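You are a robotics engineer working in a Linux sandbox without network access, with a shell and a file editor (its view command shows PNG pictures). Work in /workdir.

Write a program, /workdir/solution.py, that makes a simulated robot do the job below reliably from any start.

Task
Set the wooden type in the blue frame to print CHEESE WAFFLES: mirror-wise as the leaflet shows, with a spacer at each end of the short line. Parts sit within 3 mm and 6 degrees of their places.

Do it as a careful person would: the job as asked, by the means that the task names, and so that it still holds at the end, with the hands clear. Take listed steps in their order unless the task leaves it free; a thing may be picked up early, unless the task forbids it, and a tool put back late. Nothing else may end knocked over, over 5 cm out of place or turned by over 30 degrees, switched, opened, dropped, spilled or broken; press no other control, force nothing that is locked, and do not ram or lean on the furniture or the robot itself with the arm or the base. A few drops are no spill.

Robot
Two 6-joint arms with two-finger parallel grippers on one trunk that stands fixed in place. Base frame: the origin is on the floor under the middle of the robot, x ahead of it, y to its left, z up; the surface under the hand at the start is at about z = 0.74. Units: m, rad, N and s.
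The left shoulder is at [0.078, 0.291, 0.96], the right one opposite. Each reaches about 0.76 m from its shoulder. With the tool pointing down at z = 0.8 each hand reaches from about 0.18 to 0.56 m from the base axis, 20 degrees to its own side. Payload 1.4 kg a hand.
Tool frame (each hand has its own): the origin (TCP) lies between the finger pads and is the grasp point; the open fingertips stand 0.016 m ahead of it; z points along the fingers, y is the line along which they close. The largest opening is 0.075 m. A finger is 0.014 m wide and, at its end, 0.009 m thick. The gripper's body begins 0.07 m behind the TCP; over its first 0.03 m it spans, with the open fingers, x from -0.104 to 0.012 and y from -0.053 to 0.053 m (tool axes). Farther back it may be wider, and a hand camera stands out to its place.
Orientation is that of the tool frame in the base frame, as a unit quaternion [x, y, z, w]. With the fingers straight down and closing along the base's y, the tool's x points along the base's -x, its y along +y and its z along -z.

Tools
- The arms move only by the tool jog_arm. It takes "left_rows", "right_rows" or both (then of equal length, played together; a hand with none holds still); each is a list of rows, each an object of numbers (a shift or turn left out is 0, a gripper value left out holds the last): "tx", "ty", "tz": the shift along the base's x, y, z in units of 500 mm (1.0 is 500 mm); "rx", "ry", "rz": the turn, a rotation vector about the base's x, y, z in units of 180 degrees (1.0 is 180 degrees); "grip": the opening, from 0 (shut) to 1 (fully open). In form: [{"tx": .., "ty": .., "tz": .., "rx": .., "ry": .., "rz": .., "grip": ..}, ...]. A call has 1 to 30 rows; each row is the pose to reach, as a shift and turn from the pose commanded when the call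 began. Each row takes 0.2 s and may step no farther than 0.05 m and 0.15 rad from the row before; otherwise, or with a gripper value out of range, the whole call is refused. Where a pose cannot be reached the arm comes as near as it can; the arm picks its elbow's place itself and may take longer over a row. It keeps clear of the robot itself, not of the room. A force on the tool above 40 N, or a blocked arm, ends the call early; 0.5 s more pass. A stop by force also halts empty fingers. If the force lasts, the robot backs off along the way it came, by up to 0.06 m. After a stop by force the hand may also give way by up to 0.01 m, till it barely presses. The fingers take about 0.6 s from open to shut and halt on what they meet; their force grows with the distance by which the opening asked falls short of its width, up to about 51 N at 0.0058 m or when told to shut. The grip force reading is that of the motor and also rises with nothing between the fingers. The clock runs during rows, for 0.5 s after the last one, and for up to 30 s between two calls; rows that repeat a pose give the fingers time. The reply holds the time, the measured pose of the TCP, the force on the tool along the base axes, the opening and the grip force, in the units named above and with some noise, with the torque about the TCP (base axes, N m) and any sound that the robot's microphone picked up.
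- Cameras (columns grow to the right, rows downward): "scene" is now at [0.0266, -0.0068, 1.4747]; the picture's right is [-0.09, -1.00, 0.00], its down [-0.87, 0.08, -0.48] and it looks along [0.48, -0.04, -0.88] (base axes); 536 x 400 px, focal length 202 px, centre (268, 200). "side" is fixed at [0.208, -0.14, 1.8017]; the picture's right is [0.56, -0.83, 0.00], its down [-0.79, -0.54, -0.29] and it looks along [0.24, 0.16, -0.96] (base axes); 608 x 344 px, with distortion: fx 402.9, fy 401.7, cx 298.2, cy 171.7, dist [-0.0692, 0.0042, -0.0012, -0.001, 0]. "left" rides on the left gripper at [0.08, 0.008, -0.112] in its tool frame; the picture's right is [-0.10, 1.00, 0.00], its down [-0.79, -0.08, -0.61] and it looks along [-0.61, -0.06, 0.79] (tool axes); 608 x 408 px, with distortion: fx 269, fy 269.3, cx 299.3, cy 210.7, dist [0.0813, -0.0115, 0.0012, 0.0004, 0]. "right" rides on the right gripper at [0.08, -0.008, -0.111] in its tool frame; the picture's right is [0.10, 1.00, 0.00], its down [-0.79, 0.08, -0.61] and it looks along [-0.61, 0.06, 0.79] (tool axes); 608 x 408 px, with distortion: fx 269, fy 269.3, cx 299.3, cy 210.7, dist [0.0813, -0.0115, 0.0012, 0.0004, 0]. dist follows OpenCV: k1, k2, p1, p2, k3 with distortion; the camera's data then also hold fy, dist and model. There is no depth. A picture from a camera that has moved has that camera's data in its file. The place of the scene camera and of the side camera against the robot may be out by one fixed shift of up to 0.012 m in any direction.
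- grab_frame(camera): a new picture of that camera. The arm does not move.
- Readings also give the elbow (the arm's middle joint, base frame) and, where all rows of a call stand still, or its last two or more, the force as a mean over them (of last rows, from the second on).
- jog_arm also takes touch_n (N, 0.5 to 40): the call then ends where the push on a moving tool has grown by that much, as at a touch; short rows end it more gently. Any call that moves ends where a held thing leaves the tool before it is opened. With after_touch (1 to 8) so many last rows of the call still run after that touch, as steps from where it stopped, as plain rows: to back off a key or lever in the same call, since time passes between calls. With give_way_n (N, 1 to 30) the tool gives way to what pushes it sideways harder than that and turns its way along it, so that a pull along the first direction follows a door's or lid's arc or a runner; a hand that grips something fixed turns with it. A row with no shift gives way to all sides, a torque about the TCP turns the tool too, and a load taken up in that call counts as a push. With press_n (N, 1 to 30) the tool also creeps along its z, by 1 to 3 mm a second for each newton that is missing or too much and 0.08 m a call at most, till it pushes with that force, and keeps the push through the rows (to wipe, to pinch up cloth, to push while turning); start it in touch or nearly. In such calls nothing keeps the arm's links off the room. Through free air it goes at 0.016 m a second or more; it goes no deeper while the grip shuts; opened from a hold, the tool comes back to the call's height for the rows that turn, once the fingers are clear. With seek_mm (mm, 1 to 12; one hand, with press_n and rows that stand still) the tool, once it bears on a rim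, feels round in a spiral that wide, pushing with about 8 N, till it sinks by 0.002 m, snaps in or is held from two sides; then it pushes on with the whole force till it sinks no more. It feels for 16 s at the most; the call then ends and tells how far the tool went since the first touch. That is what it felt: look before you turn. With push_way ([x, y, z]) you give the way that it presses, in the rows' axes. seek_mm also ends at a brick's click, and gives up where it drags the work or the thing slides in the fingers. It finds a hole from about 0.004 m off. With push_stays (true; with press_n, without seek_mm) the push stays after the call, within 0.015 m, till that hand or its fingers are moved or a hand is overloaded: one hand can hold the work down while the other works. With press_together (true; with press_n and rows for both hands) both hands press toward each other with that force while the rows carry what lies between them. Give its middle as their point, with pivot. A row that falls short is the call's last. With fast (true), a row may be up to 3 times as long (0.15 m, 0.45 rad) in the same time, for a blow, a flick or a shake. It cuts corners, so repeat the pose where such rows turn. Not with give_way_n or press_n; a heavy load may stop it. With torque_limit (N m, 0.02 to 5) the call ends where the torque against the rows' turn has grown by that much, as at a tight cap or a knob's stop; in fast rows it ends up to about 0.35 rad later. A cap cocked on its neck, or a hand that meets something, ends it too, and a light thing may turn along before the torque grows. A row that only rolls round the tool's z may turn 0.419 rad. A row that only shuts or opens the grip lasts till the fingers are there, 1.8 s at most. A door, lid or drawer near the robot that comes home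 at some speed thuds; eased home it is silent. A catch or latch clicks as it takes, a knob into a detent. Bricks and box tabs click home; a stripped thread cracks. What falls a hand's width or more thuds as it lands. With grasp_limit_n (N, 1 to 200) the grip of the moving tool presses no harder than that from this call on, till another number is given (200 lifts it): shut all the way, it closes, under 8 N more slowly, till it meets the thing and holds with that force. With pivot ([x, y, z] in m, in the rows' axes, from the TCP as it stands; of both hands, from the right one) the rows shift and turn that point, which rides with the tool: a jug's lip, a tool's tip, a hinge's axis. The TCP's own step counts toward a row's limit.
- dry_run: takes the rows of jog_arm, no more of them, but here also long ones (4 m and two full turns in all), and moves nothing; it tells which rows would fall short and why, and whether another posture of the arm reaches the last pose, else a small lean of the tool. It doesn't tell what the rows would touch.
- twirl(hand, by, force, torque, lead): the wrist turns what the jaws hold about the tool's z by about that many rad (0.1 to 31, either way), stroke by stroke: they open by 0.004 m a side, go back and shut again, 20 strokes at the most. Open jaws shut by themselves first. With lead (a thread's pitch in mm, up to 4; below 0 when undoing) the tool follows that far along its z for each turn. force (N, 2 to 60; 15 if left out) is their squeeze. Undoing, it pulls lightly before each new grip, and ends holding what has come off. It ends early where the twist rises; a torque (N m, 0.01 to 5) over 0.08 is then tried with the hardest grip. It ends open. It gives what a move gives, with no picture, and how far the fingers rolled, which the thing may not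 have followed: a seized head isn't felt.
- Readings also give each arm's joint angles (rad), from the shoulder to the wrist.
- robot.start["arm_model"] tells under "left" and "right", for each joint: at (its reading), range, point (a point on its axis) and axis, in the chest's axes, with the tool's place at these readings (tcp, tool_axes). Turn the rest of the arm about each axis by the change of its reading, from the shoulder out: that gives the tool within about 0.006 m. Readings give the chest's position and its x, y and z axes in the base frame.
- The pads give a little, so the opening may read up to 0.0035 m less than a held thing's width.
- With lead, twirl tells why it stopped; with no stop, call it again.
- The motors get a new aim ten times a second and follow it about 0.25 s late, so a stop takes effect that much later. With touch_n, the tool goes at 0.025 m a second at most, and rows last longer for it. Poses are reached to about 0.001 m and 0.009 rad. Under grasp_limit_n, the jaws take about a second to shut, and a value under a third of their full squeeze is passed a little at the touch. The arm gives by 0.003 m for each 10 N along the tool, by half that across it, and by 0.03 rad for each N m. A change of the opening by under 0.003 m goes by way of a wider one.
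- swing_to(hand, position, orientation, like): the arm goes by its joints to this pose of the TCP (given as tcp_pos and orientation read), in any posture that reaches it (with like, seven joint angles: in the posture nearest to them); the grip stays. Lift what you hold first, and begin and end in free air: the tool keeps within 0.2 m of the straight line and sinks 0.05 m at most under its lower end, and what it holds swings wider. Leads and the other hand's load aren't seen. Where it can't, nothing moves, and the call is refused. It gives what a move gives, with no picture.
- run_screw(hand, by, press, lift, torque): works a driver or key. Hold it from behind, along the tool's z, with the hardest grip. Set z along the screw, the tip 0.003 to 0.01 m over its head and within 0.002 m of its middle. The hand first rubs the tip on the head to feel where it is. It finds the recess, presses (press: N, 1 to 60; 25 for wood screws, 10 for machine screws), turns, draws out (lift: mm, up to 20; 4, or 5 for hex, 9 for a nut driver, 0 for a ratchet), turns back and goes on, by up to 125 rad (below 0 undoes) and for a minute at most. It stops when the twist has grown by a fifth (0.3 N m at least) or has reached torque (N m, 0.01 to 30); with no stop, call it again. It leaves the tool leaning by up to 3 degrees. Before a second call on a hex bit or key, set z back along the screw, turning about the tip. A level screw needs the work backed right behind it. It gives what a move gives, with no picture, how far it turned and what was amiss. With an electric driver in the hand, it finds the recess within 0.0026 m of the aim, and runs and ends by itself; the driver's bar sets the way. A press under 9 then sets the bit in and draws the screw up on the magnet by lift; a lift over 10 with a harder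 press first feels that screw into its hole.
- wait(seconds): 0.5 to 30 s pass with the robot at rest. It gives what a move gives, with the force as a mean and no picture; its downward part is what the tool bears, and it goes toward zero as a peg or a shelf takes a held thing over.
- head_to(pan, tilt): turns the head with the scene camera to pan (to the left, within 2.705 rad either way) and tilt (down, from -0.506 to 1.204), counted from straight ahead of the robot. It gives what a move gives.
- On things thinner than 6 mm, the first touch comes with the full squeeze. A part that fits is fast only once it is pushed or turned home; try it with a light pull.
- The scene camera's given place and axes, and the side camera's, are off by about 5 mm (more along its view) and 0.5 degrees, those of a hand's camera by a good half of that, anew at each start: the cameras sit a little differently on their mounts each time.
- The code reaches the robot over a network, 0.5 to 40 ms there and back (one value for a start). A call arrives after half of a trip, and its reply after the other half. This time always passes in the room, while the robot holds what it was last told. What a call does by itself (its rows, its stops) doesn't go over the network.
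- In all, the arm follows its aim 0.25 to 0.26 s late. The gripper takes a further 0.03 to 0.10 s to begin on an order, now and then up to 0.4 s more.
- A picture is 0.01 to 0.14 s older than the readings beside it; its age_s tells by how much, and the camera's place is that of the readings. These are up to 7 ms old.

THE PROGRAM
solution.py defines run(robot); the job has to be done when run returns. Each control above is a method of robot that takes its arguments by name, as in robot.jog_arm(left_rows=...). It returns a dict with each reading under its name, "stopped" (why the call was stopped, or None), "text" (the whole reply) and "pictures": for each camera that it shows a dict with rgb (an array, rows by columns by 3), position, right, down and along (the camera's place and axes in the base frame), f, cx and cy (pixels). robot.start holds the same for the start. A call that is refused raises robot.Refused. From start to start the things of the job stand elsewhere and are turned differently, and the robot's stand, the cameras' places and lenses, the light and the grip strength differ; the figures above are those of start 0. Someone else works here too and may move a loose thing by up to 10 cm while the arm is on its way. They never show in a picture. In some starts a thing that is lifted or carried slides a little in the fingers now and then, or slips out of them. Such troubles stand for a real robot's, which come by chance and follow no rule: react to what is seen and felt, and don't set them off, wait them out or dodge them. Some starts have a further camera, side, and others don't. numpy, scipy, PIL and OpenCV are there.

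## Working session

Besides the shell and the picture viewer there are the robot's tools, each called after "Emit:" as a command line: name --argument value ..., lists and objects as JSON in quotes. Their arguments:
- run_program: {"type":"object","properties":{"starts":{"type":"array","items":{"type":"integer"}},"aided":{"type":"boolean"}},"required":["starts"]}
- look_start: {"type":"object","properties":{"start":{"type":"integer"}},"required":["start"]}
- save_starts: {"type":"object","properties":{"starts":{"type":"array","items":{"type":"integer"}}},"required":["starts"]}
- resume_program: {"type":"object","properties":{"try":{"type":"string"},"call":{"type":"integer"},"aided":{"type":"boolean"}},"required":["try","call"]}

Start 0 reads:
time_s: 0.0
left_tcp_pos: [0.2968, 0.1568, 1.006]
left_orientation: [0.006, 1.0, 0.006, 0.006]
left_force: [-0.3, 0.7, -0.9]
left_moment: [-0.01, -0.01, 0.03]
left_finger_gap: 0.0751
left_grasp_force: 0.1
left_joint angles: [0.48, 0.166, 0.0, 1.541, 1.429, 1.587, 0.464]
left_elbow: [0.1152, 0.2699, 1.2174]
right_tcp_pos: [0.3221, -0.0908, 0.9604]
right_orientation: [-0.008, 1.0, -0.005, 0.003]
right_force: [-0.7, -0.2, 0.2]
right_moment: [-0.01, -0.03, 0.03]
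right_finger_gap: 0.0749
right_grasp_force: 0.2
right_joint angles: [0.606, 0.38, 0.0, 1.45, 1.311, 1.583, 0.59]
right_elbow: [0.1579, -0.2337, 1.2069]
chest position: [0.0002, -0.0004, 0.9611]
chest axes: [[1.0, 0.0004, 0.0], [-0.0004, 1.0, 0.0], [0.0, 0.0, 1.0]]
head pan, tilt: [-0.093, 1.066]
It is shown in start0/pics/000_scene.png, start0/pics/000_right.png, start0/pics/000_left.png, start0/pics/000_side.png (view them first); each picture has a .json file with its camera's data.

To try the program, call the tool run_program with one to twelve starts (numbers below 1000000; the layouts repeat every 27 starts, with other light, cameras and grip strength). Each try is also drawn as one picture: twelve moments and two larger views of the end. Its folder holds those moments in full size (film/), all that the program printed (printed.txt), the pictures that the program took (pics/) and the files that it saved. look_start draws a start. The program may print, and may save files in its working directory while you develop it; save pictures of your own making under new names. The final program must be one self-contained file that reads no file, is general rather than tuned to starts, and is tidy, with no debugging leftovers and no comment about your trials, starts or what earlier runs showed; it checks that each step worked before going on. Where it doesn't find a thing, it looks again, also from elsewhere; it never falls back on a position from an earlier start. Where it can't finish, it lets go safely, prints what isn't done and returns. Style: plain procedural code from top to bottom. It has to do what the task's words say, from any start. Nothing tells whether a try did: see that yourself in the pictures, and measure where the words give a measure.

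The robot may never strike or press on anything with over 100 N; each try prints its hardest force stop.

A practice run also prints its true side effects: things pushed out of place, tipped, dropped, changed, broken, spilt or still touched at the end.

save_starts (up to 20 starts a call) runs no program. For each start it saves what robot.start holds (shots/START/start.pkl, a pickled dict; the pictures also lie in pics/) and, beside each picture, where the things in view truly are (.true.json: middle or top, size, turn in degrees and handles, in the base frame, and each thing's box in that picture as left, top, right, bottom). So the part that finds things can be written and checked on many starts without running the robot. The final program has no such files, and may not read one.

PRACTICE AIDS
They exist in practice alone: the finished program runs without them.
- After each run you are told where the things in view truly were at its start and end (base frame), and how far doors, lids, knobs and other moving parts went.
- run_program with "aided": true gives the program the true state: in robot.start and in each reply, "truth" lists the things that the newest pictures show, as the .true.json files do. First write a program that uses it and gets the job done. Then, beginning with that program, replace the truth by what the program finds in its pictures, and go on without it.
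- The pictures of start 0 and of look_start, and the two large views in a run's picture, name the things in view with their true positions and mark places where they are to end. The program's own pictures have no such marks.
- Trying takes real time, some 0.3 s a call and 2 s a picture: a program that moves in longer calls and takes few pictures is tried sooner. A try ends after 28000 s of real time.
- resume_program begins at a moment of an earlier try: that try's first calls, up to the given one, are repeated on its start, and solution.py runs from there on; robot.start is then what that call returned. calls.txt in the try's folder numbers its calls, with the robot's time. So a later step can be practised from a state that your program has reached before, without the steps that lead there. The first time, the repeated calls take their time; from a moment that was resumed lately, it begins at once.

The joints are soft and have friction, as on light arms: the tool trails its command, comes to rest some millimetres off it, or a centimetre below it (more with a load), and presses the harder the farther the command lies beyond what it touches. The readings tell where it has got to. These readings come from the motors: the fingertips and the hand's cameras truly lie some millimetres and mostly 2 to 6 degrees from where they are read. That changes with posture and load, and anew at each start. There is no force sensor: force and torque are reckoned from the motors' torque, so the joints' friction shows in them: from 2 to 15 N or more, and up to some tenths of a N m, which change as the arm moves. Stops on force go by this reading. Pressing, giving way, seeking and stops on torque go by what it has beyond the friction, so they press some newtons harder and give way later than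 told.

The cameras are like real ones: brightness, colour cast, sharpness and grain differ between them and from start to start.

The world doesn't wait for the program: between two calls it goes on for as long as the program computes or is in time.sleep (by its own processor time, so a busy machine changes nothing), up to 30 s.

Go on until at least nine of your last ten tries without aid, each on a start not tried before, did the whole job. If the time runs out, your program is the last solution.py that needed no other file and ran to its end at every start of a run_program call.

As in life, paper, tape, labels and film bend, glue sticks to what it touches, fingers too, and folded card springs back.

```bash
cd /workdir; ls -laR . | head -50; cat start0/pics/*.json; nproc; free -g; python3 -c "import numpy, scipy, cv2, PIL; print(numpy.__version__, scipy.__version__, cv2.__version__, PIL.__version__)"; python3 --version; pip list 2>/dev/null
```

```text
.:
total 16
drwxr-xr-x  4 agent agent 4096 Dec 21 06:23 .
drwxr-xr-x 22 root  root  4096 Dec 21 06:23 ..
drwxr-xr-x  2 agent agent 4096 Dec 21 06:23 pics
drwxr-xr-x  3 agent agent 4096 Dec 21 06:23 start0

./pics:
total 8
drwxr-xr-x 2 agent agent 4096 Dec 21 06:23 .
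drwxr-xr-x 4 agent agent 4096 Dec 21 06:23 ..

./start0:
total 12
drwxr-xr-x 3 agent agent 4096 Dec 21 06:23 .
drwxr-xr-x 4 agent agent 4096 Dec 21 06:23 ..
drwxr-xr-x 2 agent agent 4096 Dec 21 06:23 pics

./start0/pics:
total 1236
drwxr-xr-x 2 agent agent   4096 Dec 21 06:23 .
drwxr-xr-x 3 agent agent   4096 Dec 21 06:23 ..
-rw-r--r-- 1 agent agent    276 Jan  1  1970 000_left.json
-rw-r--r-- 1 agent agent 345025 Jan  1  1970 000_left.png
-rw-r--r-- 1 agent agent    276 Jan  1  1970 000_right.json
-rw-r--r-- 1 agent agent 313716 Jan  1  1970 000_right.png
-rw-r--r-- 1 agent agent    200 Jan  1  1970 000_scene.json
-rw-r--r-- 1 agent agent 272540 Jan  1  1970 000_scene.png
-rw-r--r-- 1 agent agent    272 Jan  1  1970 000_side.json
-rw-r--r-- 1 agent agent 301484 Jan  1  1970 000_side.png
{"position": [0.2149, 0.1651, 1.1161], "right": [0.1111, 0.9938, 0.012], "down": [0.7782, -0.0945, 0.6209], "along": [0.6181, -0.0597, -0.7838], "f": 269.0, "cx": 299.3, "cy": 210.7, "fy": 269.3, "dist": [0.0813, -0.0115, 0.0012, 0.0004, 0], "model": "radial", "age_s": 0.031}{"position": [0.2399, -0.1003, 1.0706], "right": [-0.1143, 0.9934, -0.0098], "down": [0.7812, 0.096, 0.6169], "along": [0.6137, 0.0629, -0.787], "f": 269.0, "cx": 299.3, "cy": 210.7, "fy": 269.3, "dist": [0.0813, -0.0115, 0.0012, 0.0004, 0], "model": "radial", "age_s": 0.044}{"position": [0.0266, -0.0068, 1.4747], "right": [-0.0922, -0.9957, 0.0], "down": [-0.8714, 0.0807, -0.4838], "along": [0.4817, -0.0446, -0.8752], "f": 201.7, "cx": 268.0, "cy": 200.0, "age_s": 0.036}{"position": [0.208, -0.14, 1.8017], "right": [0.5629, -0.8265, 0.0], "down": [-0.792, -0.5394, -0.286], "along": [0.2364, 0.161, -0.9582], "f": 402.9, "cx": 298.2, "cy": 171.7, "fy": 401.7, "dist": [-0.0692, 0.0042, -0.0012, -0.001, 0], "model": "radial",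 "age_s": 0.023}2
               total        used        free      shared  buff/cache   available
Mem:               3           0           3           0           0           3
Swap:              0           0           0
2.3.5 1.16.1 4.12.0 12.3.0
Python 3.13.15
```

View /workdir/start0/pics/000_scene.png

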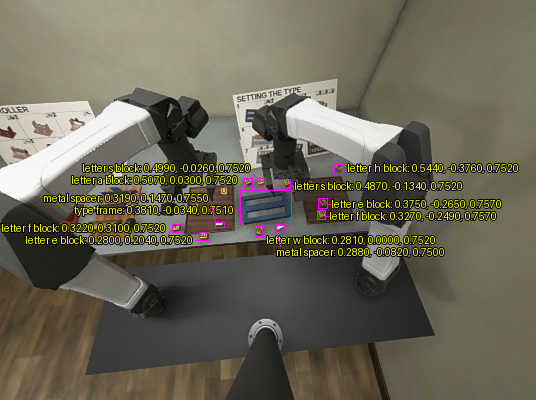

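View /workdir/start0/pics/000_right.png

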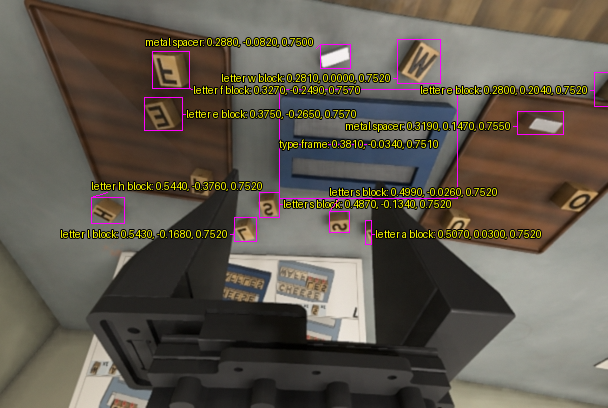

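View /workdir/start0/pics/000_left.png

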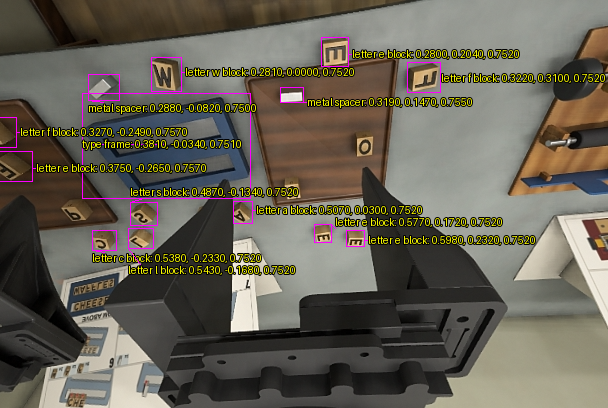

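View /workdir/start0/pics/000_side.png

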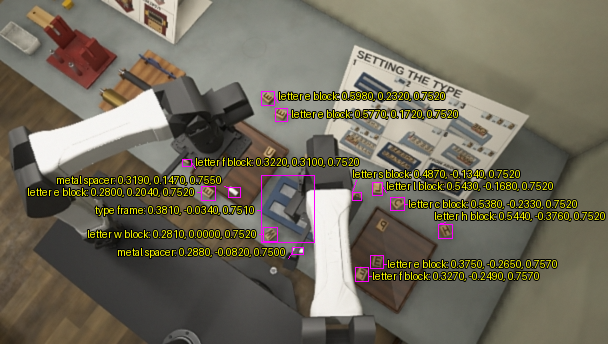

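Emit:
save_starts --starts '[0,1,2,3,4,5,6,7,8,9,10,11,12,13,14,15,16,17,18,19]'

```text
shots/0: start.pkl, pics/000_scene.true.json, pics/000_right.true.json, pics/000_left.true.json, pics/000_side.true.json
shots/1: start.pkl, pics/000_scene.true.json, pics/000_right.true.json, pics/000_left.true.json, pics/000_side.true.json
shots/2: start.pkl, pics/000_scene.true.json, pics/000_right.true.json, pics/000_left.true.json, pics/000_side.true.json
shots/3: start.pkl, pics/000_scene.true.json, pics/000_right.true.json, pics/000_left.true.json, pics/000_side.true.json
shots/4: start.pkl, pics/000_scene.true.json, pics/000_right.true.json, pics/000_left.true.json, pics/000_side.true.json
shots/5: start.pkl, pics/000_scene.true.json, pics/000_right.true.json, pics/000_left.true.json, pics/000_side.true.json
shots/6: start.pkl, pics/000_scene.true.json, pics/000_right.true.json, pics/000_left.true.json, pics/000_side.true.json
shots/7: start.pkl, pics/000_scene.true.json, pics/000_right.true.json, pics/000_left.true.json, pics/000_side.true.json
shots/8: start.pkl, pics/000_scene.true.json, pics/000_right.true.json, pics/000_left.true.json, pics/000_side.true.json
shots/9: start.pkl, pics/000_scene.true.json, pics/000_right.true.json, pics/000_left.true.json, pics/000_side.true.json
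shots/10: start.pkl, pics/000_scene.true.json, pics/000_right.true.json, pics/000_left.true.json, pics/000_side.true.json
shots/11: start.pkl, pics/000_scene.true.json, pics/000_right.true.json, pics/000_left.true.json, pics/000_side.true.json
shots/12: start.pkl, pics/000_scene.true.json, pics/000_right.true.json, pics/000_left.true.json, pics/000_side.true.json
shots/13: start.pkl, pics/000_scene.true.json, pics/000_right.true.json, pics/000_left.true.json, pics/000_side.true.json
shots/14: start.pkl, pics/000_scene.true.json, pics/000_right.true.json, pics/000_left.true.json, pics/000_side.true.json
shots/15: start.pkl, pics/000_scene.true.json, pics/000_right.true.json, pics/000_left.true.json, pics/000_side.true.json
shots/16: start.pkl, pics/000_scene.true.json, pics/000_right.true.json, pics/000_left.true.json, pics/000_side.true.json
shots/17: start.pkl, pics/000_scene.true.json, pics/000_right.true.json, pics/000_left.true.json, pics/000_side.true.json
shots/18: start.pkl, pics/000_scene.true.json, pics/000_right.true.json, pics/000_left.true.json, pics/000_side.true.json
shots/19: start.pkl, pics/000_scene.true.json, pics/000_right.true.json, pics/000_left.true.json, pics/000_side.true.json
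```

Emit:
save_starts --starts '[20,21,22,23,24,25,26]'

```text
shots/20: start.pkl, pics/000_scene.true.json, pics/000_right.true.json, pics/000_left.true.json, pics/000_side.true.json
shots/21: start.pkl, pics/000_scene.true.json, pics/000_right.true.json, pics/000_left.true.json, pics/000_side.true.json
shots/22: start.pkl, pics/000_scene.true.json, pics/000_right.true.json, pics/000_left.true.json, pics/000_side.true.json
shots/23: start.pkl, pics/000_scene.true.json, pics/000_right.true.json, pics/000_left.true.json, pics/000_side.true.json
shots/24: start.pkl, pics/000_scene.true.json, pics/000_right.true.json, pics/000_left.true.json, pics/000_side.true.json
shots/25: start.pkl, pics/000_scene.true.json, pics/000_right.true.json, pics/000_left.true.json, pics/000_side.true.json
shots/26: start.pkl, pics/000_scene.true.json, pics/000_right.true.json, pics/000_left.true.json, pics/000_side.true.json
```

```bash
cd /workdir; ls -R shots/0; python3 -c "
import pickle, numpy as np
d=pickle.load(open('shots/0/start.pkl','rb'))
for k,v in d.items():
    if k=='pictures':
        for c,p in v.items(): print(c,{a:(b if a!='rgb' else b.shape) for a,b in p.items()})
    else: print(k,':',v)
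"; cat shots/0/pics/000_side.true.json
```

```text
shots/0:
pics
start.pkl

shots/0/pics:
000_left.json
000_left.png
000_left.true.json
000_right.json
000_right.png
000_right.true.json
000_scene.json
000_scene.png
000_scene.true.json
000_side.json
000_side.png
000_side.true.json
stopped : None
text : time_s: 0.0
left_tcp_pos: [0.2968, 0.1568, 1.006]
left_orientation: [0.006, 1.0, 0.006, 0.006]
left_force: [-0.3, 0.7, -0.9]
left_moment: [-0.01, -0.01, 0.03]
left_finger_gap: 0.0751
left_grasp_force: 0.1
left_joint angles: [0.48, 0.166, 0.0, 1.541, 1.429, 1.587, 0.464]
left_elbow: [0.1152, 0.2699, 1.2174]
right_tcp_pos: [0.3221, -0.0908, 0.9604]
right_orientation: [-0.008, 1.0, -0.005, 0.003]
right_force: [-0.7, -0.2, 0.2]
right_moment: [-0.01, -0.03, 0.03]
right_finger_gap: 0.0749
right_grasp_force: 0.2
right_joint angles: [0.606, 0.38, 0.0, 1.45, 1.311, 1.583, 0.59]
right_elbow: [0.1579, -0.2337, 1.2069]
chest position: [0.0002, -0.0004, 0.9611]
chest axes: [[1.0, 0.0004, 0.0], [-0.0004, 1.0, 0.0], [0.0, 0.0, 1.0]]
head pan, tilt: [-0.093, 1.066]
time_s : 0.0
left_tcp_pos : [0.2968, 0.1568, 1.006]
left_orientation : [0.006, 1.0, 0.006, 0.006]
left_force : [-0.3, 0.7, -0.9]
left_moment : [-0.01, -0.01, 0.03]
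left_finger_gap : 0.0751
left_grasp_force : 0.1
left_joint angles : [0.48, 0.166, 0.0, 1.541, 1.429, 1.587, 0.464]
left_elbow : [0.1152, 0.2699, 1.2174]
right_tcp_pos : [0.3221, -0.0908, 0.9604]
right_orientation : [-0.008, 1.0, -0.005, 0.003]
right_force : [-0.7, -0.2, 0.2]
right_moment : [-0.01, -0.03, 0.03]
right_finger_gap : 0.0749
right_grasp_force : 0.2
right_joint angles : [0.606, 0.38, 0.0, 1.45, 1.311, 1.583, 0.59]
right_elbow : [0.1579, -0.2337, 1.2069]
chest position : [0.0002, -0.0004, 0.9611]
chest axes : [[1.0, 0.0004, 0.0], [-0.0004, 1.0, 0.0], [0.0, 0.0, 1.0]]
head pan, tilt : [-0.093, 1.066]
scene {'position': array([ 0.0266, -0.0068,  1.4747]), 'right': array([-0.0922, -0.9957,  0.    ]), 'down': array([-0.8714,  0.0807, -0.4838]), 'along': array([ 0.4817, -0.0446, -0.8752]), 'f': 201.7, 'cx': 268.0, 'cy': 200.0, 'age_s': 0.036, 'rgb': (400, 536, 3)}
right {'position': array([ 0.2399, -0.1003,  1.0706]), 'right': array([-0.1143,  0.9934, -0.0098]), 'down': array([0.7812, 0.096 , 0.6169]), 'along': array([ 0.6137,  0.0629, -0.787 ]), 'f': 269.0, 'cx': 299.3, 'cy': 210.7, 'fy': 269.3, 'dist': array([ 0.0813, -0.0115,  0.0012,  0.0004,  0.    ]), 'model': 'radial', 'age_s': 0.044, 'rgb': (408, 608, 3)}
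left {'position': array([0.2149, 0.1651, 1.1161]), 'right': array([0.1111, 0.9938, 0.012 ]), 'down': array([ 0.7782, -0.0945,  0.6209]), 'along': array([ 0.6181, -0.0597, -0.7838]), 'f': 269.0, 'cx': 299.3, 'cy': 210.7, 'fy': 269.3, 'dist': array([ 0.0813, -0.0115,  0.0012,  0.0004,  0.    ]), 'model': 'radial', 'age_s': 0.031, 'rgb': (408, 608, 3)}
side {'position': array([ 0.208 , -0.14  ,  1.8017]), 'right': array([ 0.5629, -0.8265,  0.    ]), 'down': array([-0.792 , -0.5394, -0.286 ]), 'along': array([ 0.2364,  0.161 , -0.9582]), 'f': 402.9, 'cx': 298.2, 'cy': 171.7, 'fy': 401.7, 'dist': array([-0.0692,  0.0042, -0.0012, -0.001 ,  0.    ]), 'model': 'radial', 'age_s': 0.023, 'rgb': (344, 608, 3)}
{"time_s": 0.0, "things": [{"name": "type frame", "centre": [0.381, -0.034, 0.751], "size": [0.188, 0.116, 0.022], "yaw": 95.0, "tilt": 0, "foot_top_z": [0.74, 0.762], "box": [261, 175, 314, 242]}, {"name": "letter c block", "centre": [0.538, -0.233, 0.752], "size": [0.022, 0.028, 0.023], "yaw": 70.0, "tilt": 0, "foot_top_z": [0.74, 0.763], "box": [390, 197, 404, 210]}, {"name": "letter h block", "centre": [0.544, -0.376, 0.752], "size": [0.022, 0.028, 0.023], "yaw": -35.0, "tilt": 0, "foot_top_z": [0.74, 0.763], "box": [438, 224, 452, 238]}, {"name": "letter e block", "centre": [0.28, 0.204, 0.752], "size": [0.022, 0.028, 0.023], "yaw": 179.0, "tilt": 0, "foot_top_z": [0.74, 0.763], "box": [201, 186, 215, 200]}, {"name": "letter e block", "centre": [0.375, -0.265, 0.757], "size": [0.022, 0.028, 0.023], "yaw": 109.0, "tilt": 0, "foot_top_z": [0.745, 0.768], "box": [370, 255, 383, 268]}, {"name": "letter s block", "centre": [0.487, -0.134, 0.752], "size": [0.022, 0.028, 0.023], "yaw": -71.0, "tilt": 0, "foot_top_z": [0.74, 0.763], "box": [352, 192, 361, 200]}, {"name": "letter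 e block", "centre": [0.577, 0.172, 0.752], "size": [0.022, 0.028, 0.023], "yaw": -176.0, "tilt": 0, "foot_top_z": [0.74, 0.763], "box": [275, 108, 287, 121]}, {"name": "letter w block", "centre": [0.281, 0.0, 0.752], "size": [0.022, 0.028, 0.023], "yaw": 74.0, "tilt": 0, "foot_top_z": [0.74, 0.763], "box": [263, 227, 277, 241]}, {"name": "letter a block", "centre": [0.507, 0.03, 0.752], "size": [0.022, 0.028, 0.023], "yaw": -62.0, "tilt": 0, "foot_top_z": [0.74, 0.763]}, {"name": "letter f block", "centre": [0.327, -0.249, 0.757], "size": [0.022, 0.028, 0.023], "yaw": -84.0, "tilt": 0, "foot_top_z": [0.745, 0.768], "box": [355, 267, 368, 281]}, {"name": "letter f block", "centre": [0.322, 0.31, 0.752], "size": [0.022, 0.028, 0.023], "yaw": 3.0, "tilt": 0, "foot_top_z": [0.74, 0.763], "box": [182, 159, 191, 166]}, {"name": "letter l block", "centre": [0.543, -0.168, 0.752], "size": [0.022, 0.028, 0.023], "yaw": -62.0, "tilt": 0, "foot_top_z": [0.74, 0.763], "box": [372, 182, 382, 195]}, {"name": "letter e block", "centre": [0.598, 0.232, 0.752], "size": [0.022, 0.028, 0.023], "yaw": 172.0, "tilt": 0, "foot_top_z": [0.74, 0.763], "box": [261, 91, 274, 105]}, {"name": "letter s block", "centre": [0.499, -0.026, 0.752], "size": [0.022, 0.028, 0.023], "yaw": -162.0, "tilt": 0, "foot_top_z": [0.74, 0.763]}, {"name": "metal spacer", "centre": [0.288, -0.082, 0.75], "size": [0.011, 0.028, 0.02], "yaw": -156.0, "tilt": 0, "foot_top_z": [0.74, 0.76], "box": [292, 247, 303, 254]}, {"name": "metal spacer", "centre": [0.319, 0.147, 0.755], "size": [0.011, 0.028, 0.02], "yaw": -3.0, "tilt": 0, "foot_top_z": [0.745, 0.765], "box": [228, 187, 240, 197]}]}
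```

```bash
cd /workdir; mkdir -p view; python3 -c "
import pickle, numpy as np, cv2
d=pickle.load(open('shots/0/start.pkl','rb'))
print(d.keys())
print(d.get('arm_model'))
for c,p in d['pictures'].items():
    cv2.imwrite(f'view/s0_{c}.png', cv2.resize(p['rgb'][...,::-1],None,fx=2.5,fy=2.5,interpolation=cv2.INTER_CUBIC))
"
```

```text
dict_keys(['stopped', 'text', 'time_s', 'left_tcp_pos', 'left_orientation', 'left_force', 'left_moment', 'left_finger_gap', 'left_grasp_force', 'left_joint angles', 'left_elbow', 'right_tcp_pos', 'right_orientation', 'right_force', 'right_moment', 'right_finger_gap', 'right_grasp_force', 'right_joint angles', 'right_elbow', 'chest position', 'chest axes', 'head pan, tilt', 'pictures'])
None
```

View /workdir/view/s0_side.png

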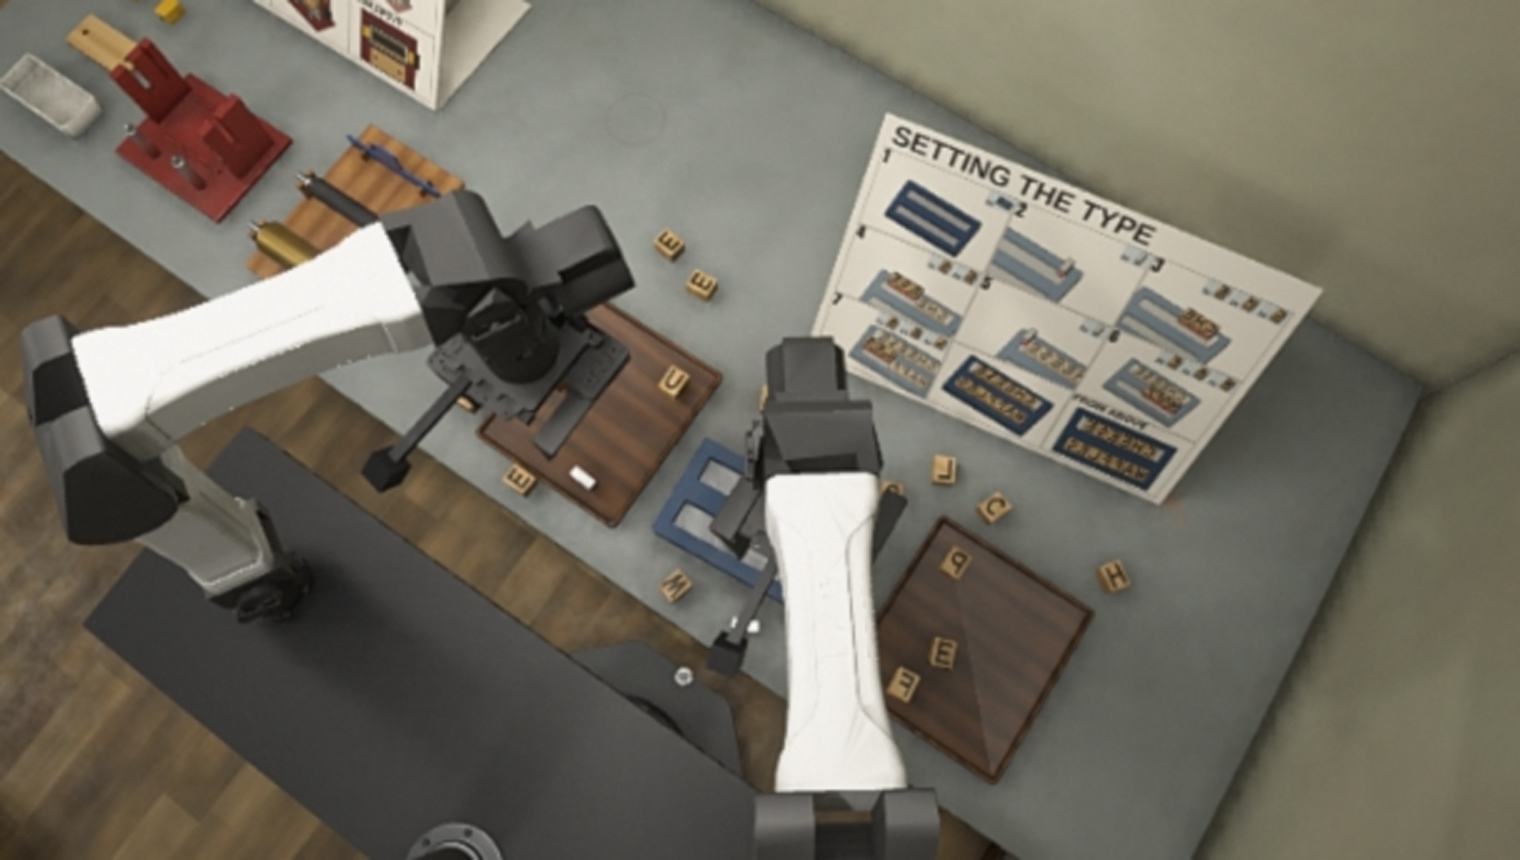

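View /workdir/view/s0_right.png

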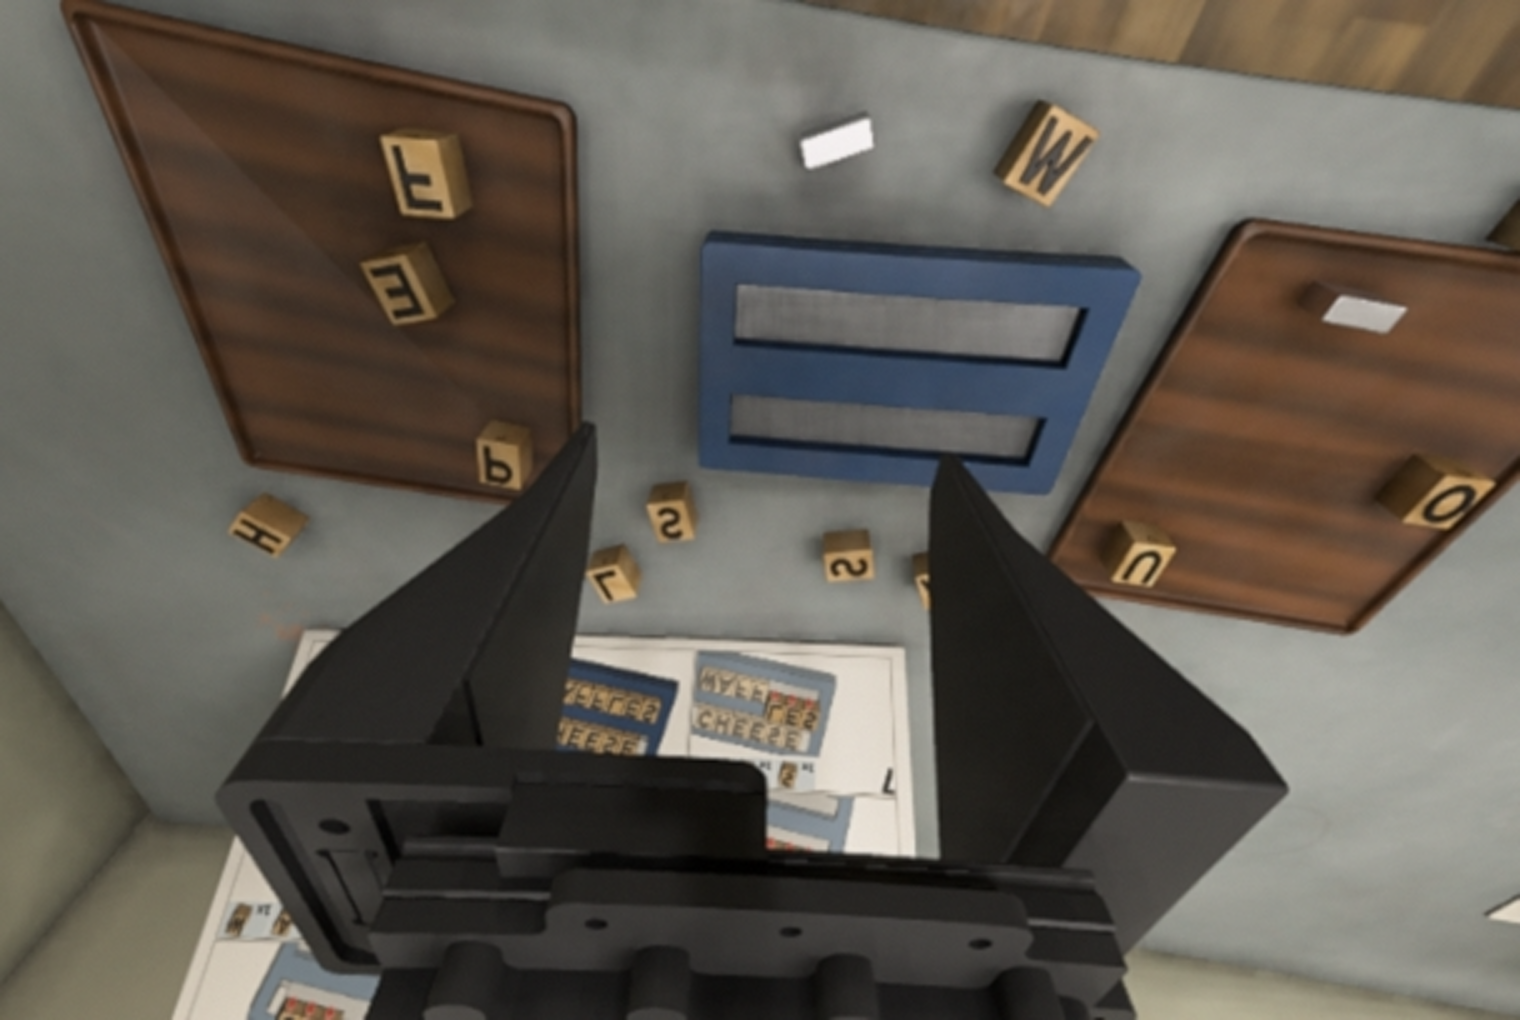

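View /workdir/view/s0_left.png

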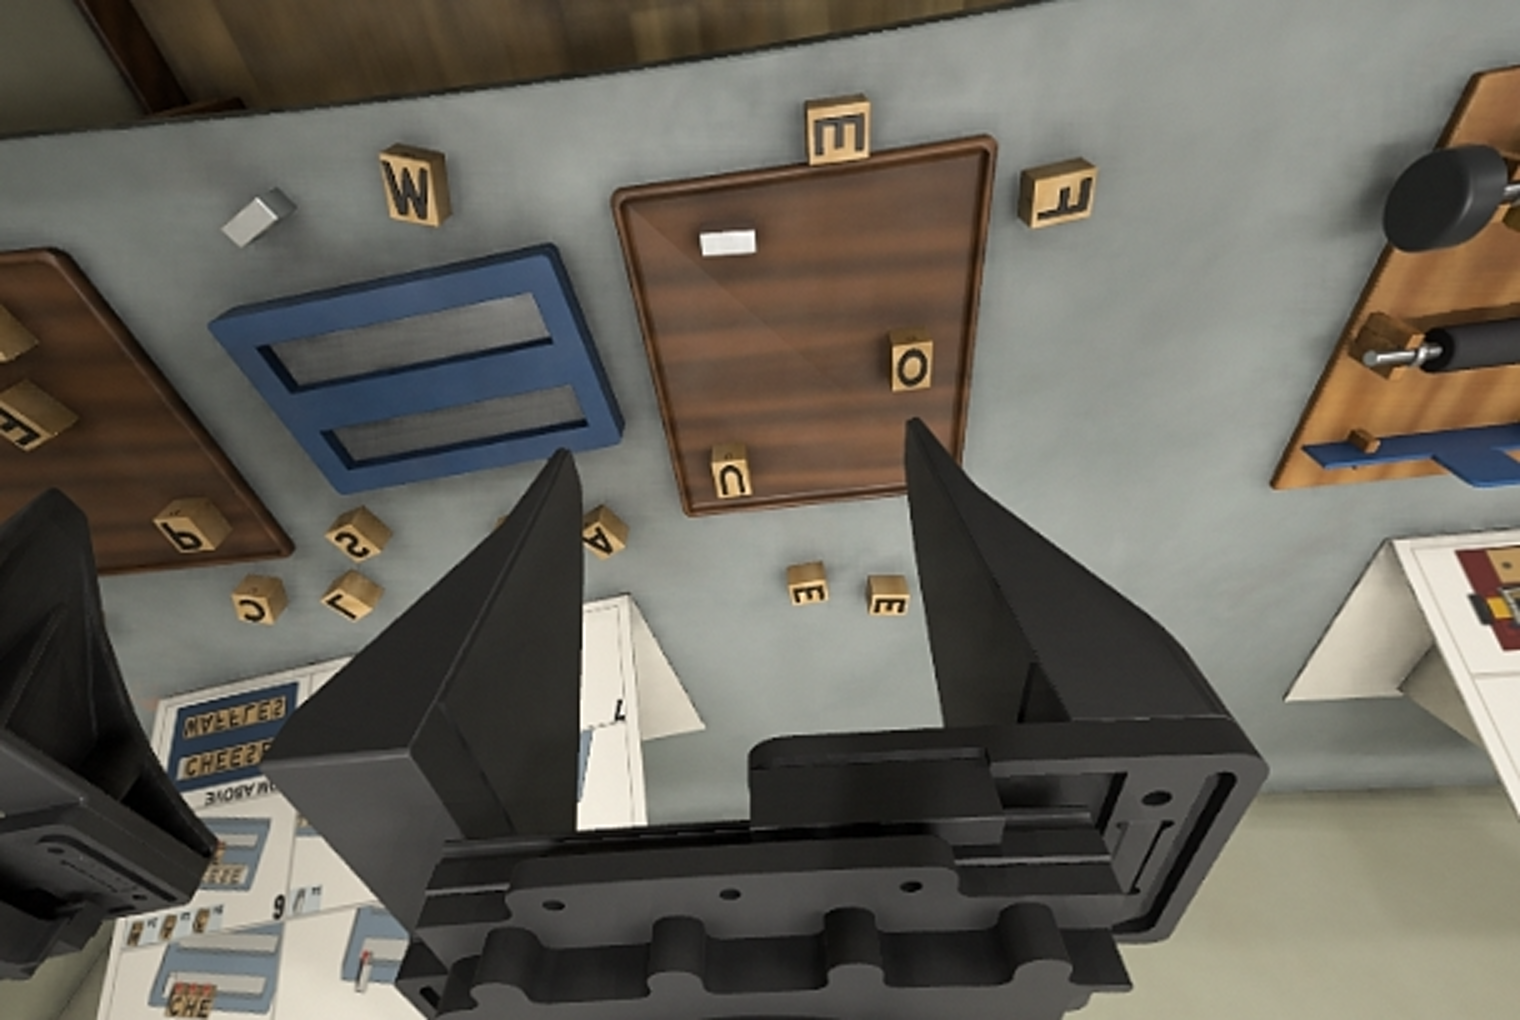

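View /workdir/view/s0_scene.png

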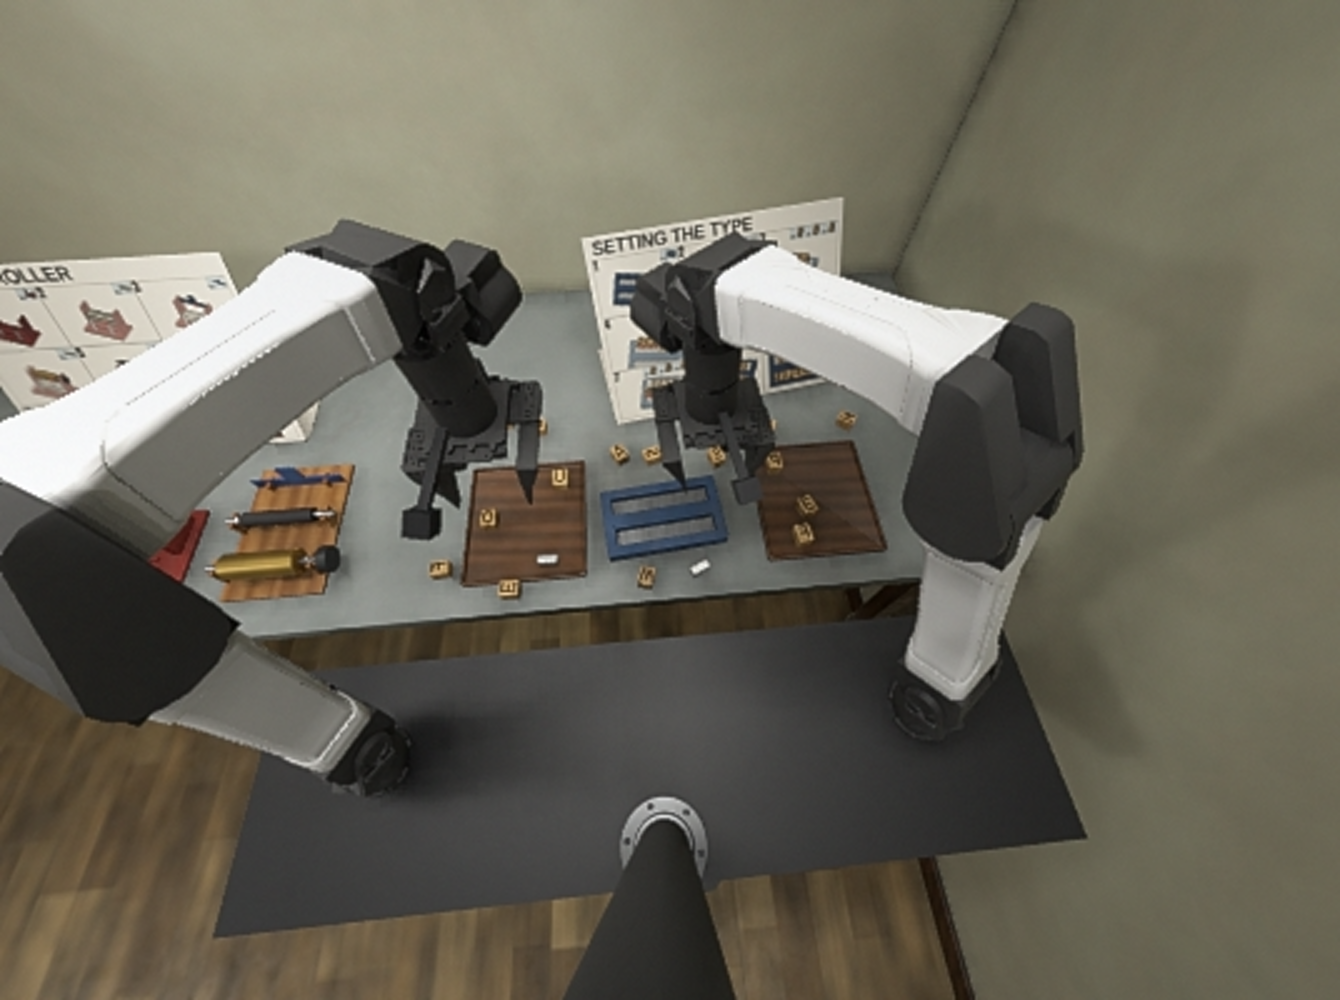

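```bash
cd /workdir; python3 -c "
import json,glob,pickle
import numpy as np
for s in range(27):
    things={}
    for f in glob.glob(f'shots/{s}/pics/*.true.json'):
        for t in json.load(open(f))['things']:
            things[(t['name'],tuple(t['centre']))]=t
    d=pickle.load(open(f'shots/{s}/start.pkl','rb'))
    fr=[t for t in things.values() if 'frame' in t['name']][0]
    o=[t for t in things.values() if 'frame' not in t['name']]
    P=np.array([t['centre'] for t in o])
    dd=np.linalg.norm(P[:,None,:2]-P[None,:,:2],axis=2)+np.eye(len(P))
    print(s,len(o),list(d['pictures']),fr['centre'],fr['size'],fr['yaw'],fr['foot_top_z'],'x',P[:,0].min(),P[:,0].max(),'y',P[:,1].min(),P[:,1].max(),'mind',dd.min().round(3),'tilt',max(t['tilt'] for t in o), set(tuple(t['size']) for t in o), sorted(set(t['foot_top_z'][0] for t in o)), d['chest position'])
"
python3 -c "
import cv2, numpy as np
for g in range(3):
    ims=[cv2.imread(f'/workdir/shots/{s}/pics/000_side.png') for s in range(g*9,g*9+9)]
    print([i.shape for i in ims])
    ims=[cv2.resize(i,(608,344)) for i in ims]
    cv2.imwrite(f'/workdir/view/side_{g}.png',np.vstack([np.hstack(ims[r*3:r*3+3]) for r in range(3)]))
"
```

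```text
0 15 ['scene', 'right', 'left', 'side'] [0.381, -0.034, 0.751] [0.188, 0.116, 0.022] 95.0 [0.74, 0.762] x 0.28 0.598 y -0.376 0.31 mind 0.051 tilt 0 {(0.011, 0.028, 0.02), (0.022, 0.028, 0.023)} [0.74, 0.745] [0.0002, -0.0004, 0.9611]
1 15 ['scene', 'right', 'left', 'side'] [0.438, -0.107, 0.751] [0.188, 0.116, 0.022] -91.0 [0.74, 0.762] x 0.327 0.649 y -0.497 0.318 mind 0.06 tilt 0 {(0.011, 0.028, 0.02), (0.022, 0.028, 0.023)} [0.74, 0.745] [0.0003, 0.0004, 0.9591]
2 15 ['scene', 'right', 'left', 'side'] [0.329, -0.045, 0.751] [0.188, 0.116, 0.022] -92.0 [0.74, 0.762] x 0.219 0.492 y -0.459 0.361 mind 0.056 tilt 0 {(0.011, 0.028, 0.02), (0.022, 0.028, 0.023)} [0.74, 0.745] [0.0005, 0.0002, 0.9605]
3 15 ['scene', 'right', 'left', 'side'] [0.45, -0.114, 0.751] [0.188, 0.116, 0.022] -89.0 [0.74, 0.762] x 0.318 0.612 y -0.49 0.303 mind 0.057 tilt 0 {(0.011, 0.028, 0.02), (0.022, 0.028, 0.023)} [0.74, 0.745] [-0.0005, -0.0007, 0.9605]
4 15 ['scene', 'right', 'left', 'side'] [0.425, -0.01, 0.751] [0.188, 0.116, 0.022] 12.0 [0.74, 0.762] x 0.283 0.666 y -0.427 0.378 mind 0.051 tilt 0 {(0.011, 0.028, 0.02), (0.022, 0.028, 0.023)} [0.74, 0.745] [0.0001, 0.0001, 0.9603]
5 15 ['scene', 'right', 'left', 'side'] [0.317, 0.001, 0.751] [0.188, 0.116, 0.022] -55.0 [0.74, 0.762] x 0.212 0.523 y -0.289 0.389 mind 0.064 tilt 0 {(0.011, 0.028, 0.02), (0.022, 0.028, 0.023)} [0.74, 0.745] [-0.0003, -0.0002, 0.9597]
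6 15 ['scene', 'right', 'left', 'side'] [0.373, 0.027, 0.751] [0.188, 0.116, 0.022] -126.0 [0.74, 0.762] x 0.267 0.566 y -0.335 0.439 mind 0.053 tilt 0 {(0.011, 0.028, 0.02), (0.022, 0.028, 0.023)} [0.74, 0.745] [0.0003, -0.0005, 0.9608]
7 15 ['scene', 'right', 'left', 'side'] [0.384, -0.079, 0.751] [0.188, 0.116, 0.022] -90.0 [0.74, 0.762] x 0.278 0.597 y -0.494 0.329 mind 0.057 tilt 0 {(0.011, 0.028, 0.02), (0.022, 0.028, 0.023)} [0.74, 0.745] [-0.0001, 0.0006, 0.9594]
8 15 ['scene', 'right', 'left', 'side'] [0.338, 0.05, 0.751] [0.188, 0.116, 0.022] -90.0 [0.74, 0.762] x 0.229 0.564 y -0.356 0.418 mind 0.045 tilt 0 {(0.011, 0.028, 0.02), (0.022, 0.028, 0.023)} [0.74, 0.745] [-0.0002, 0.0004, 0.961]
9 15 ['scene', 'right', 'left', 'side'] [0.486, -0.06, 0.751] [0.188, 0.116, 0.022] -87.0 [0.74, 0.762] x 0.381 0.675 y -0.457 0.34 mind 0.056 tilt 0 {(0.011, 0.028, 0.02), (0.022, 0.028, 0.023)} [0.74, 0.745] [0.0004, 0.0008, 0.9602]
10 15 ['scene', 'right', 'left', 'side'] [0.447, -0.088, 0.751] [0.188, 0.116, 0.022] -97.0 [0.74, 0.762] x 0.331 0.702 y -0.493 0.274 mind 0.055 tilt 0 {(0.011, 0.028, 0.02), (0.022, 0.028, 0.023)} [0.74, 0.745] [0.0019, 0.0006, 0.9609]
11 15 ['scene', 'right', 'left', 'side'] [0.385, -0.118, 0.751] [0.188, 0.116, 0.022] -86.0 [0.74, 0.762] x 0.273 0.614 y -0.492 0.264 mind 0.059 tilt 0 {(0.011, 0.028, 0.02), (0.022, 0.028, 0.023)} [0.74, 0.745] [-0.0002, -0.0006, 0.9606]
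12 15 ['scene', 'right', 'left', 'side'] [0.505, 0.029, 0.751] [0.188, 0.116, 0.022] -102.0 [0.74, 0.762] x 0.369 0.666 y -0.404 0.236 mind 0.059 tilt 0 {(0.011, 0.028, 0.02), (0.022, 0.028, 0.023)} [0.74, 0.745] [0.0013, -0.0004, 0.96]
13 15 ['scene', 'right', 'left', 'side'] [0.438, 0.039, 0.751] [0.188, 0.116, 0.022] -91.0 [0.74, 0.762] x 0.322 0.628 y -0.406 0.412 mind 0.066 tilt 0 {(0.011, 0.028, 0.02), (0.022, 0.028, 0.023)} [0.74, 0.745] [0.0014, -0.0005, 0.9604]
14 15 ['scene', 'right', 'left', 'side'] [0.432, -0.151, 0.751] [0.188, 0.116, 0.022] -92.0 [0.74, 0.762] x 0.327 0.618 y -0.587 0.247 mind 0.066 tilt 0 {(0.011, 0.028, 0.02), (0.022, 0.028, 0.023)} [0.74, 0.745] [0.0006, -0.001, 0.9603]
15 15 ['scene', 'right', 'left', 'side'] [0.511, -0.112, 0.751] [0.188, 0.116, 0.022] -93.0 [0.74, 0.762] x 0.376 0.709 y -0.484 0.24 mind 0.06 tilt 0 {(0.011, 0.028, 0.02), (0.022, 0.028, 0.023)} [0.74, 0.745] [-0.0003, 0.0, 0.96]
16 15 ['scene', 'right', 'left', 'side'] [0.322, -0.088, 0.751] [0.188, 0.116, 0.022] 30.0 [0.74, 0.762] x 0.223 0.533 y -0.496 0.303 mind 0.071 tilt 0 {(0.011, 0.028, 0.02), (0.022, 0.028, 0.023)} [0.74, 0.745] [0.0001, 0.0006, 0.9603]
17 15 ['scene', 'right', 'left', 'side'] [0.362, -0.188, 0.751] [0.188, 0.116, 0.022] 82.0 [0.74, 0.762] x 0.242 0.627 y -0.533 0.256 mind 0.073 tilt 0 {(0.011, 0.028, 0.02), (0.022, 0.028, 0.023)} [0.74, 0.745] [-0.0002, 0.0005, 0.9606]
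18 15 ['scene', 'right', 'left', 'side'] [0.338, 0.05, 0.751] [0.188, 0.116, 0.022] -90.0 [0.74, 0.762] x 0.215 0.533 y -0.357 0.422 mind 0.062 tilt 0 {(0.011, 0.028, 0.02), (0.022, 0.028, 0.023)} [0.74, 0.745] [-0.0009, -0.0004, 0.9607]
19 15 ['scene', 'right', 'left', 'side'] [0.436, -0.164, 0.751] [0.188, 0.116, 0.022] -89.0 [0.74, 0.762] x 0.316 0.625 y -0.503 0.262 mind 0.06 tilt 0 {(0.011, 0.028, 0.02), (0.022, 0.028, 0.023)} [0.74, 0.745] [0.001, 0.0008, 0.9606]
20 15 ['scene', 'right', 'left', 'side'] [0.402, -0.005, 0.751] [0.188, 0.116, 0.022] 95.0 [0.74, 0.762] x 0.265 0.63 y -0.418 0.377 mind 0.078 tilt 0 {(0.011, 0.028, 0.02), (0.022, 0.028, 0.023)} [0.74, 0.745] [0.0002, -0.0005, 0.96]
21 15 ['scene', 'right', 'left', 'side'] [0.399, -0.106, 0.751] [0.188, 0.116, 0.022] -91.0 [0.74, 0.762] x 0.276 0.574 y -0.491 0.295 mind 0.046 tilt 0 {(0.011, 0.028, 0.02), (0.022, 0.028, 0.023)} [0.74, 0.745] [0.0003, -0.0001, 0.96]
22 15 ['scene', 'right', 'left', 'side'] [0.503, -0.127, 0.751] [0.188, 0.116, 0.022] -66.0 [0.74, 0.762] x 0.363 0.665 y -0.511 0.339 mind 0.061 tilt 0 {(0.011, 0.028, 0.02), (0.022, 0.028, 0.023)} [0.74, 0.745] [0.0002, -0.0001, 0.9605]
23 15 ['scene', 'right', 'left', 'side'] [0.388, -0.15, 0.751] [0.188, 0.116, 0.022] -90.0 [0.74, 0.762] x 0.276 0.574 y -0.5 0.262 mind 0.048 tilt 0 {(0.011, 0.028, 0.02), (0.022, 0.028, 0.023)} [0.74, 0.745] [0.0006, -0.0007, 0.9601]
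24 15 ['scene', 'right', 'left', 'side'] [0.45, -0.137, 0.751] [0.188, 0.116, 0.022] -151.0 [0.74, 0.762] x 0.319 0.623 y -0.518 0.261 mind 0.047 tilt 0 {(0.011, 0.028, 0.02), (0.022, 0.028, 0.023)} [0.74, 0.745] [0.0004, -0.0004, 0.9606]
25 15 ['scene', 'right', 'left', 'side'] [0.338, -0.15, 0.751] [0.188, 0.116, 0.022] -90.0 [0.74, 0.762] x 0.219 0.59 y -0.418 0.259 mind 0.046 tilt 0 {(0.011, 0.028, 0.02), (0.022, 0.028, 0.023)} [0.74, 0.745] [0.0006, -0.0006, 0.9597]
26 15 ['scene', 'right', 'left', 'side'] [0.393, -0.01, 0.751] [0.188, 0.116, 0.022] -90.0 [0.74, 0.762] x 0.291 0.658 y -0.409 0.363 mind 0.056 tilt 0 {(0.011, 0.028, 0.02), (0.022, 0.028, 0.023)} [0.74, 0.745] [0.0001, -0.0005, 0.9593]
[(344, 608, 3), (344, 608, 3), (344, 608, 3), (344, 608, 3), (344, 608, 3), (344, 608, 3), (344, 608, 3), (344, 608, 3), (344, 608, 3)]
[(344, 608, 3), (344, 608, 3), (344, 608, 3), (344, 608, 3), (344, 608, 3), (344, 608, 3), (344, 608, 3), (344, 608, 3), (344, 608, 3)]
[(344, 608, 3), (344, 608, 3), (344, 608, 3), (344, 608, 3), (344, 608, 3), (344, 608, 3), (344, 608, 3), (344, 608, 3), (344, 608, 3)]
```

Emit:
look_start --start 1

```text
time_s: 0.0
left_tcp_pos: [0.2906, 0.4102, 0.9572]
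left_orientation: [-0.007, 1.0, 0.003, -0.013]
left_force: [0.4, 0.6, 0.9]
left_moment: [0.05, -0.02, 0.07]
left_finger_gap: 0.0751
left_grasp_force: 0.1
left_joint angles: [-0.375, 0.117, 0.0, 1.794, 1.253, 1.585, -0.361]
left_elbow: [0.1074, 0.3198, 1.2221]
right_tcp_pos: [0.3214, -0.2263, 0.9858]
right_orientation: [-0.003, 1.0, 0.007, -0.003]
right_force: [-0.4, -0.5, -0.7]
right_moment: [0.0, -0.02, -0.03]
right_finger_gap: 0.0752
right_grasp_force: 0.1
right_joint angles: [0.229, 0.161, 0.0, 1.627, 1.354, 1.555, 0.222]
right_elbow: [0.1202, -0.2841, 1.2194]
chest position: [0.0003, 0.0004, 0.9591]
chest axes: [[1.0, 0.0, 0.0], [0.0, 1.0, 0.0], [0.0, 0.0, 1.0]]
head pan, tilt: [-0.162, 1.035]
pictures: runs/003_start1/pics/000_scene.png, runs/003_start1/pics/000_right.png, runs/003_start1/pics/000_left.png, runs/003_start1/pics/000_side.png
```

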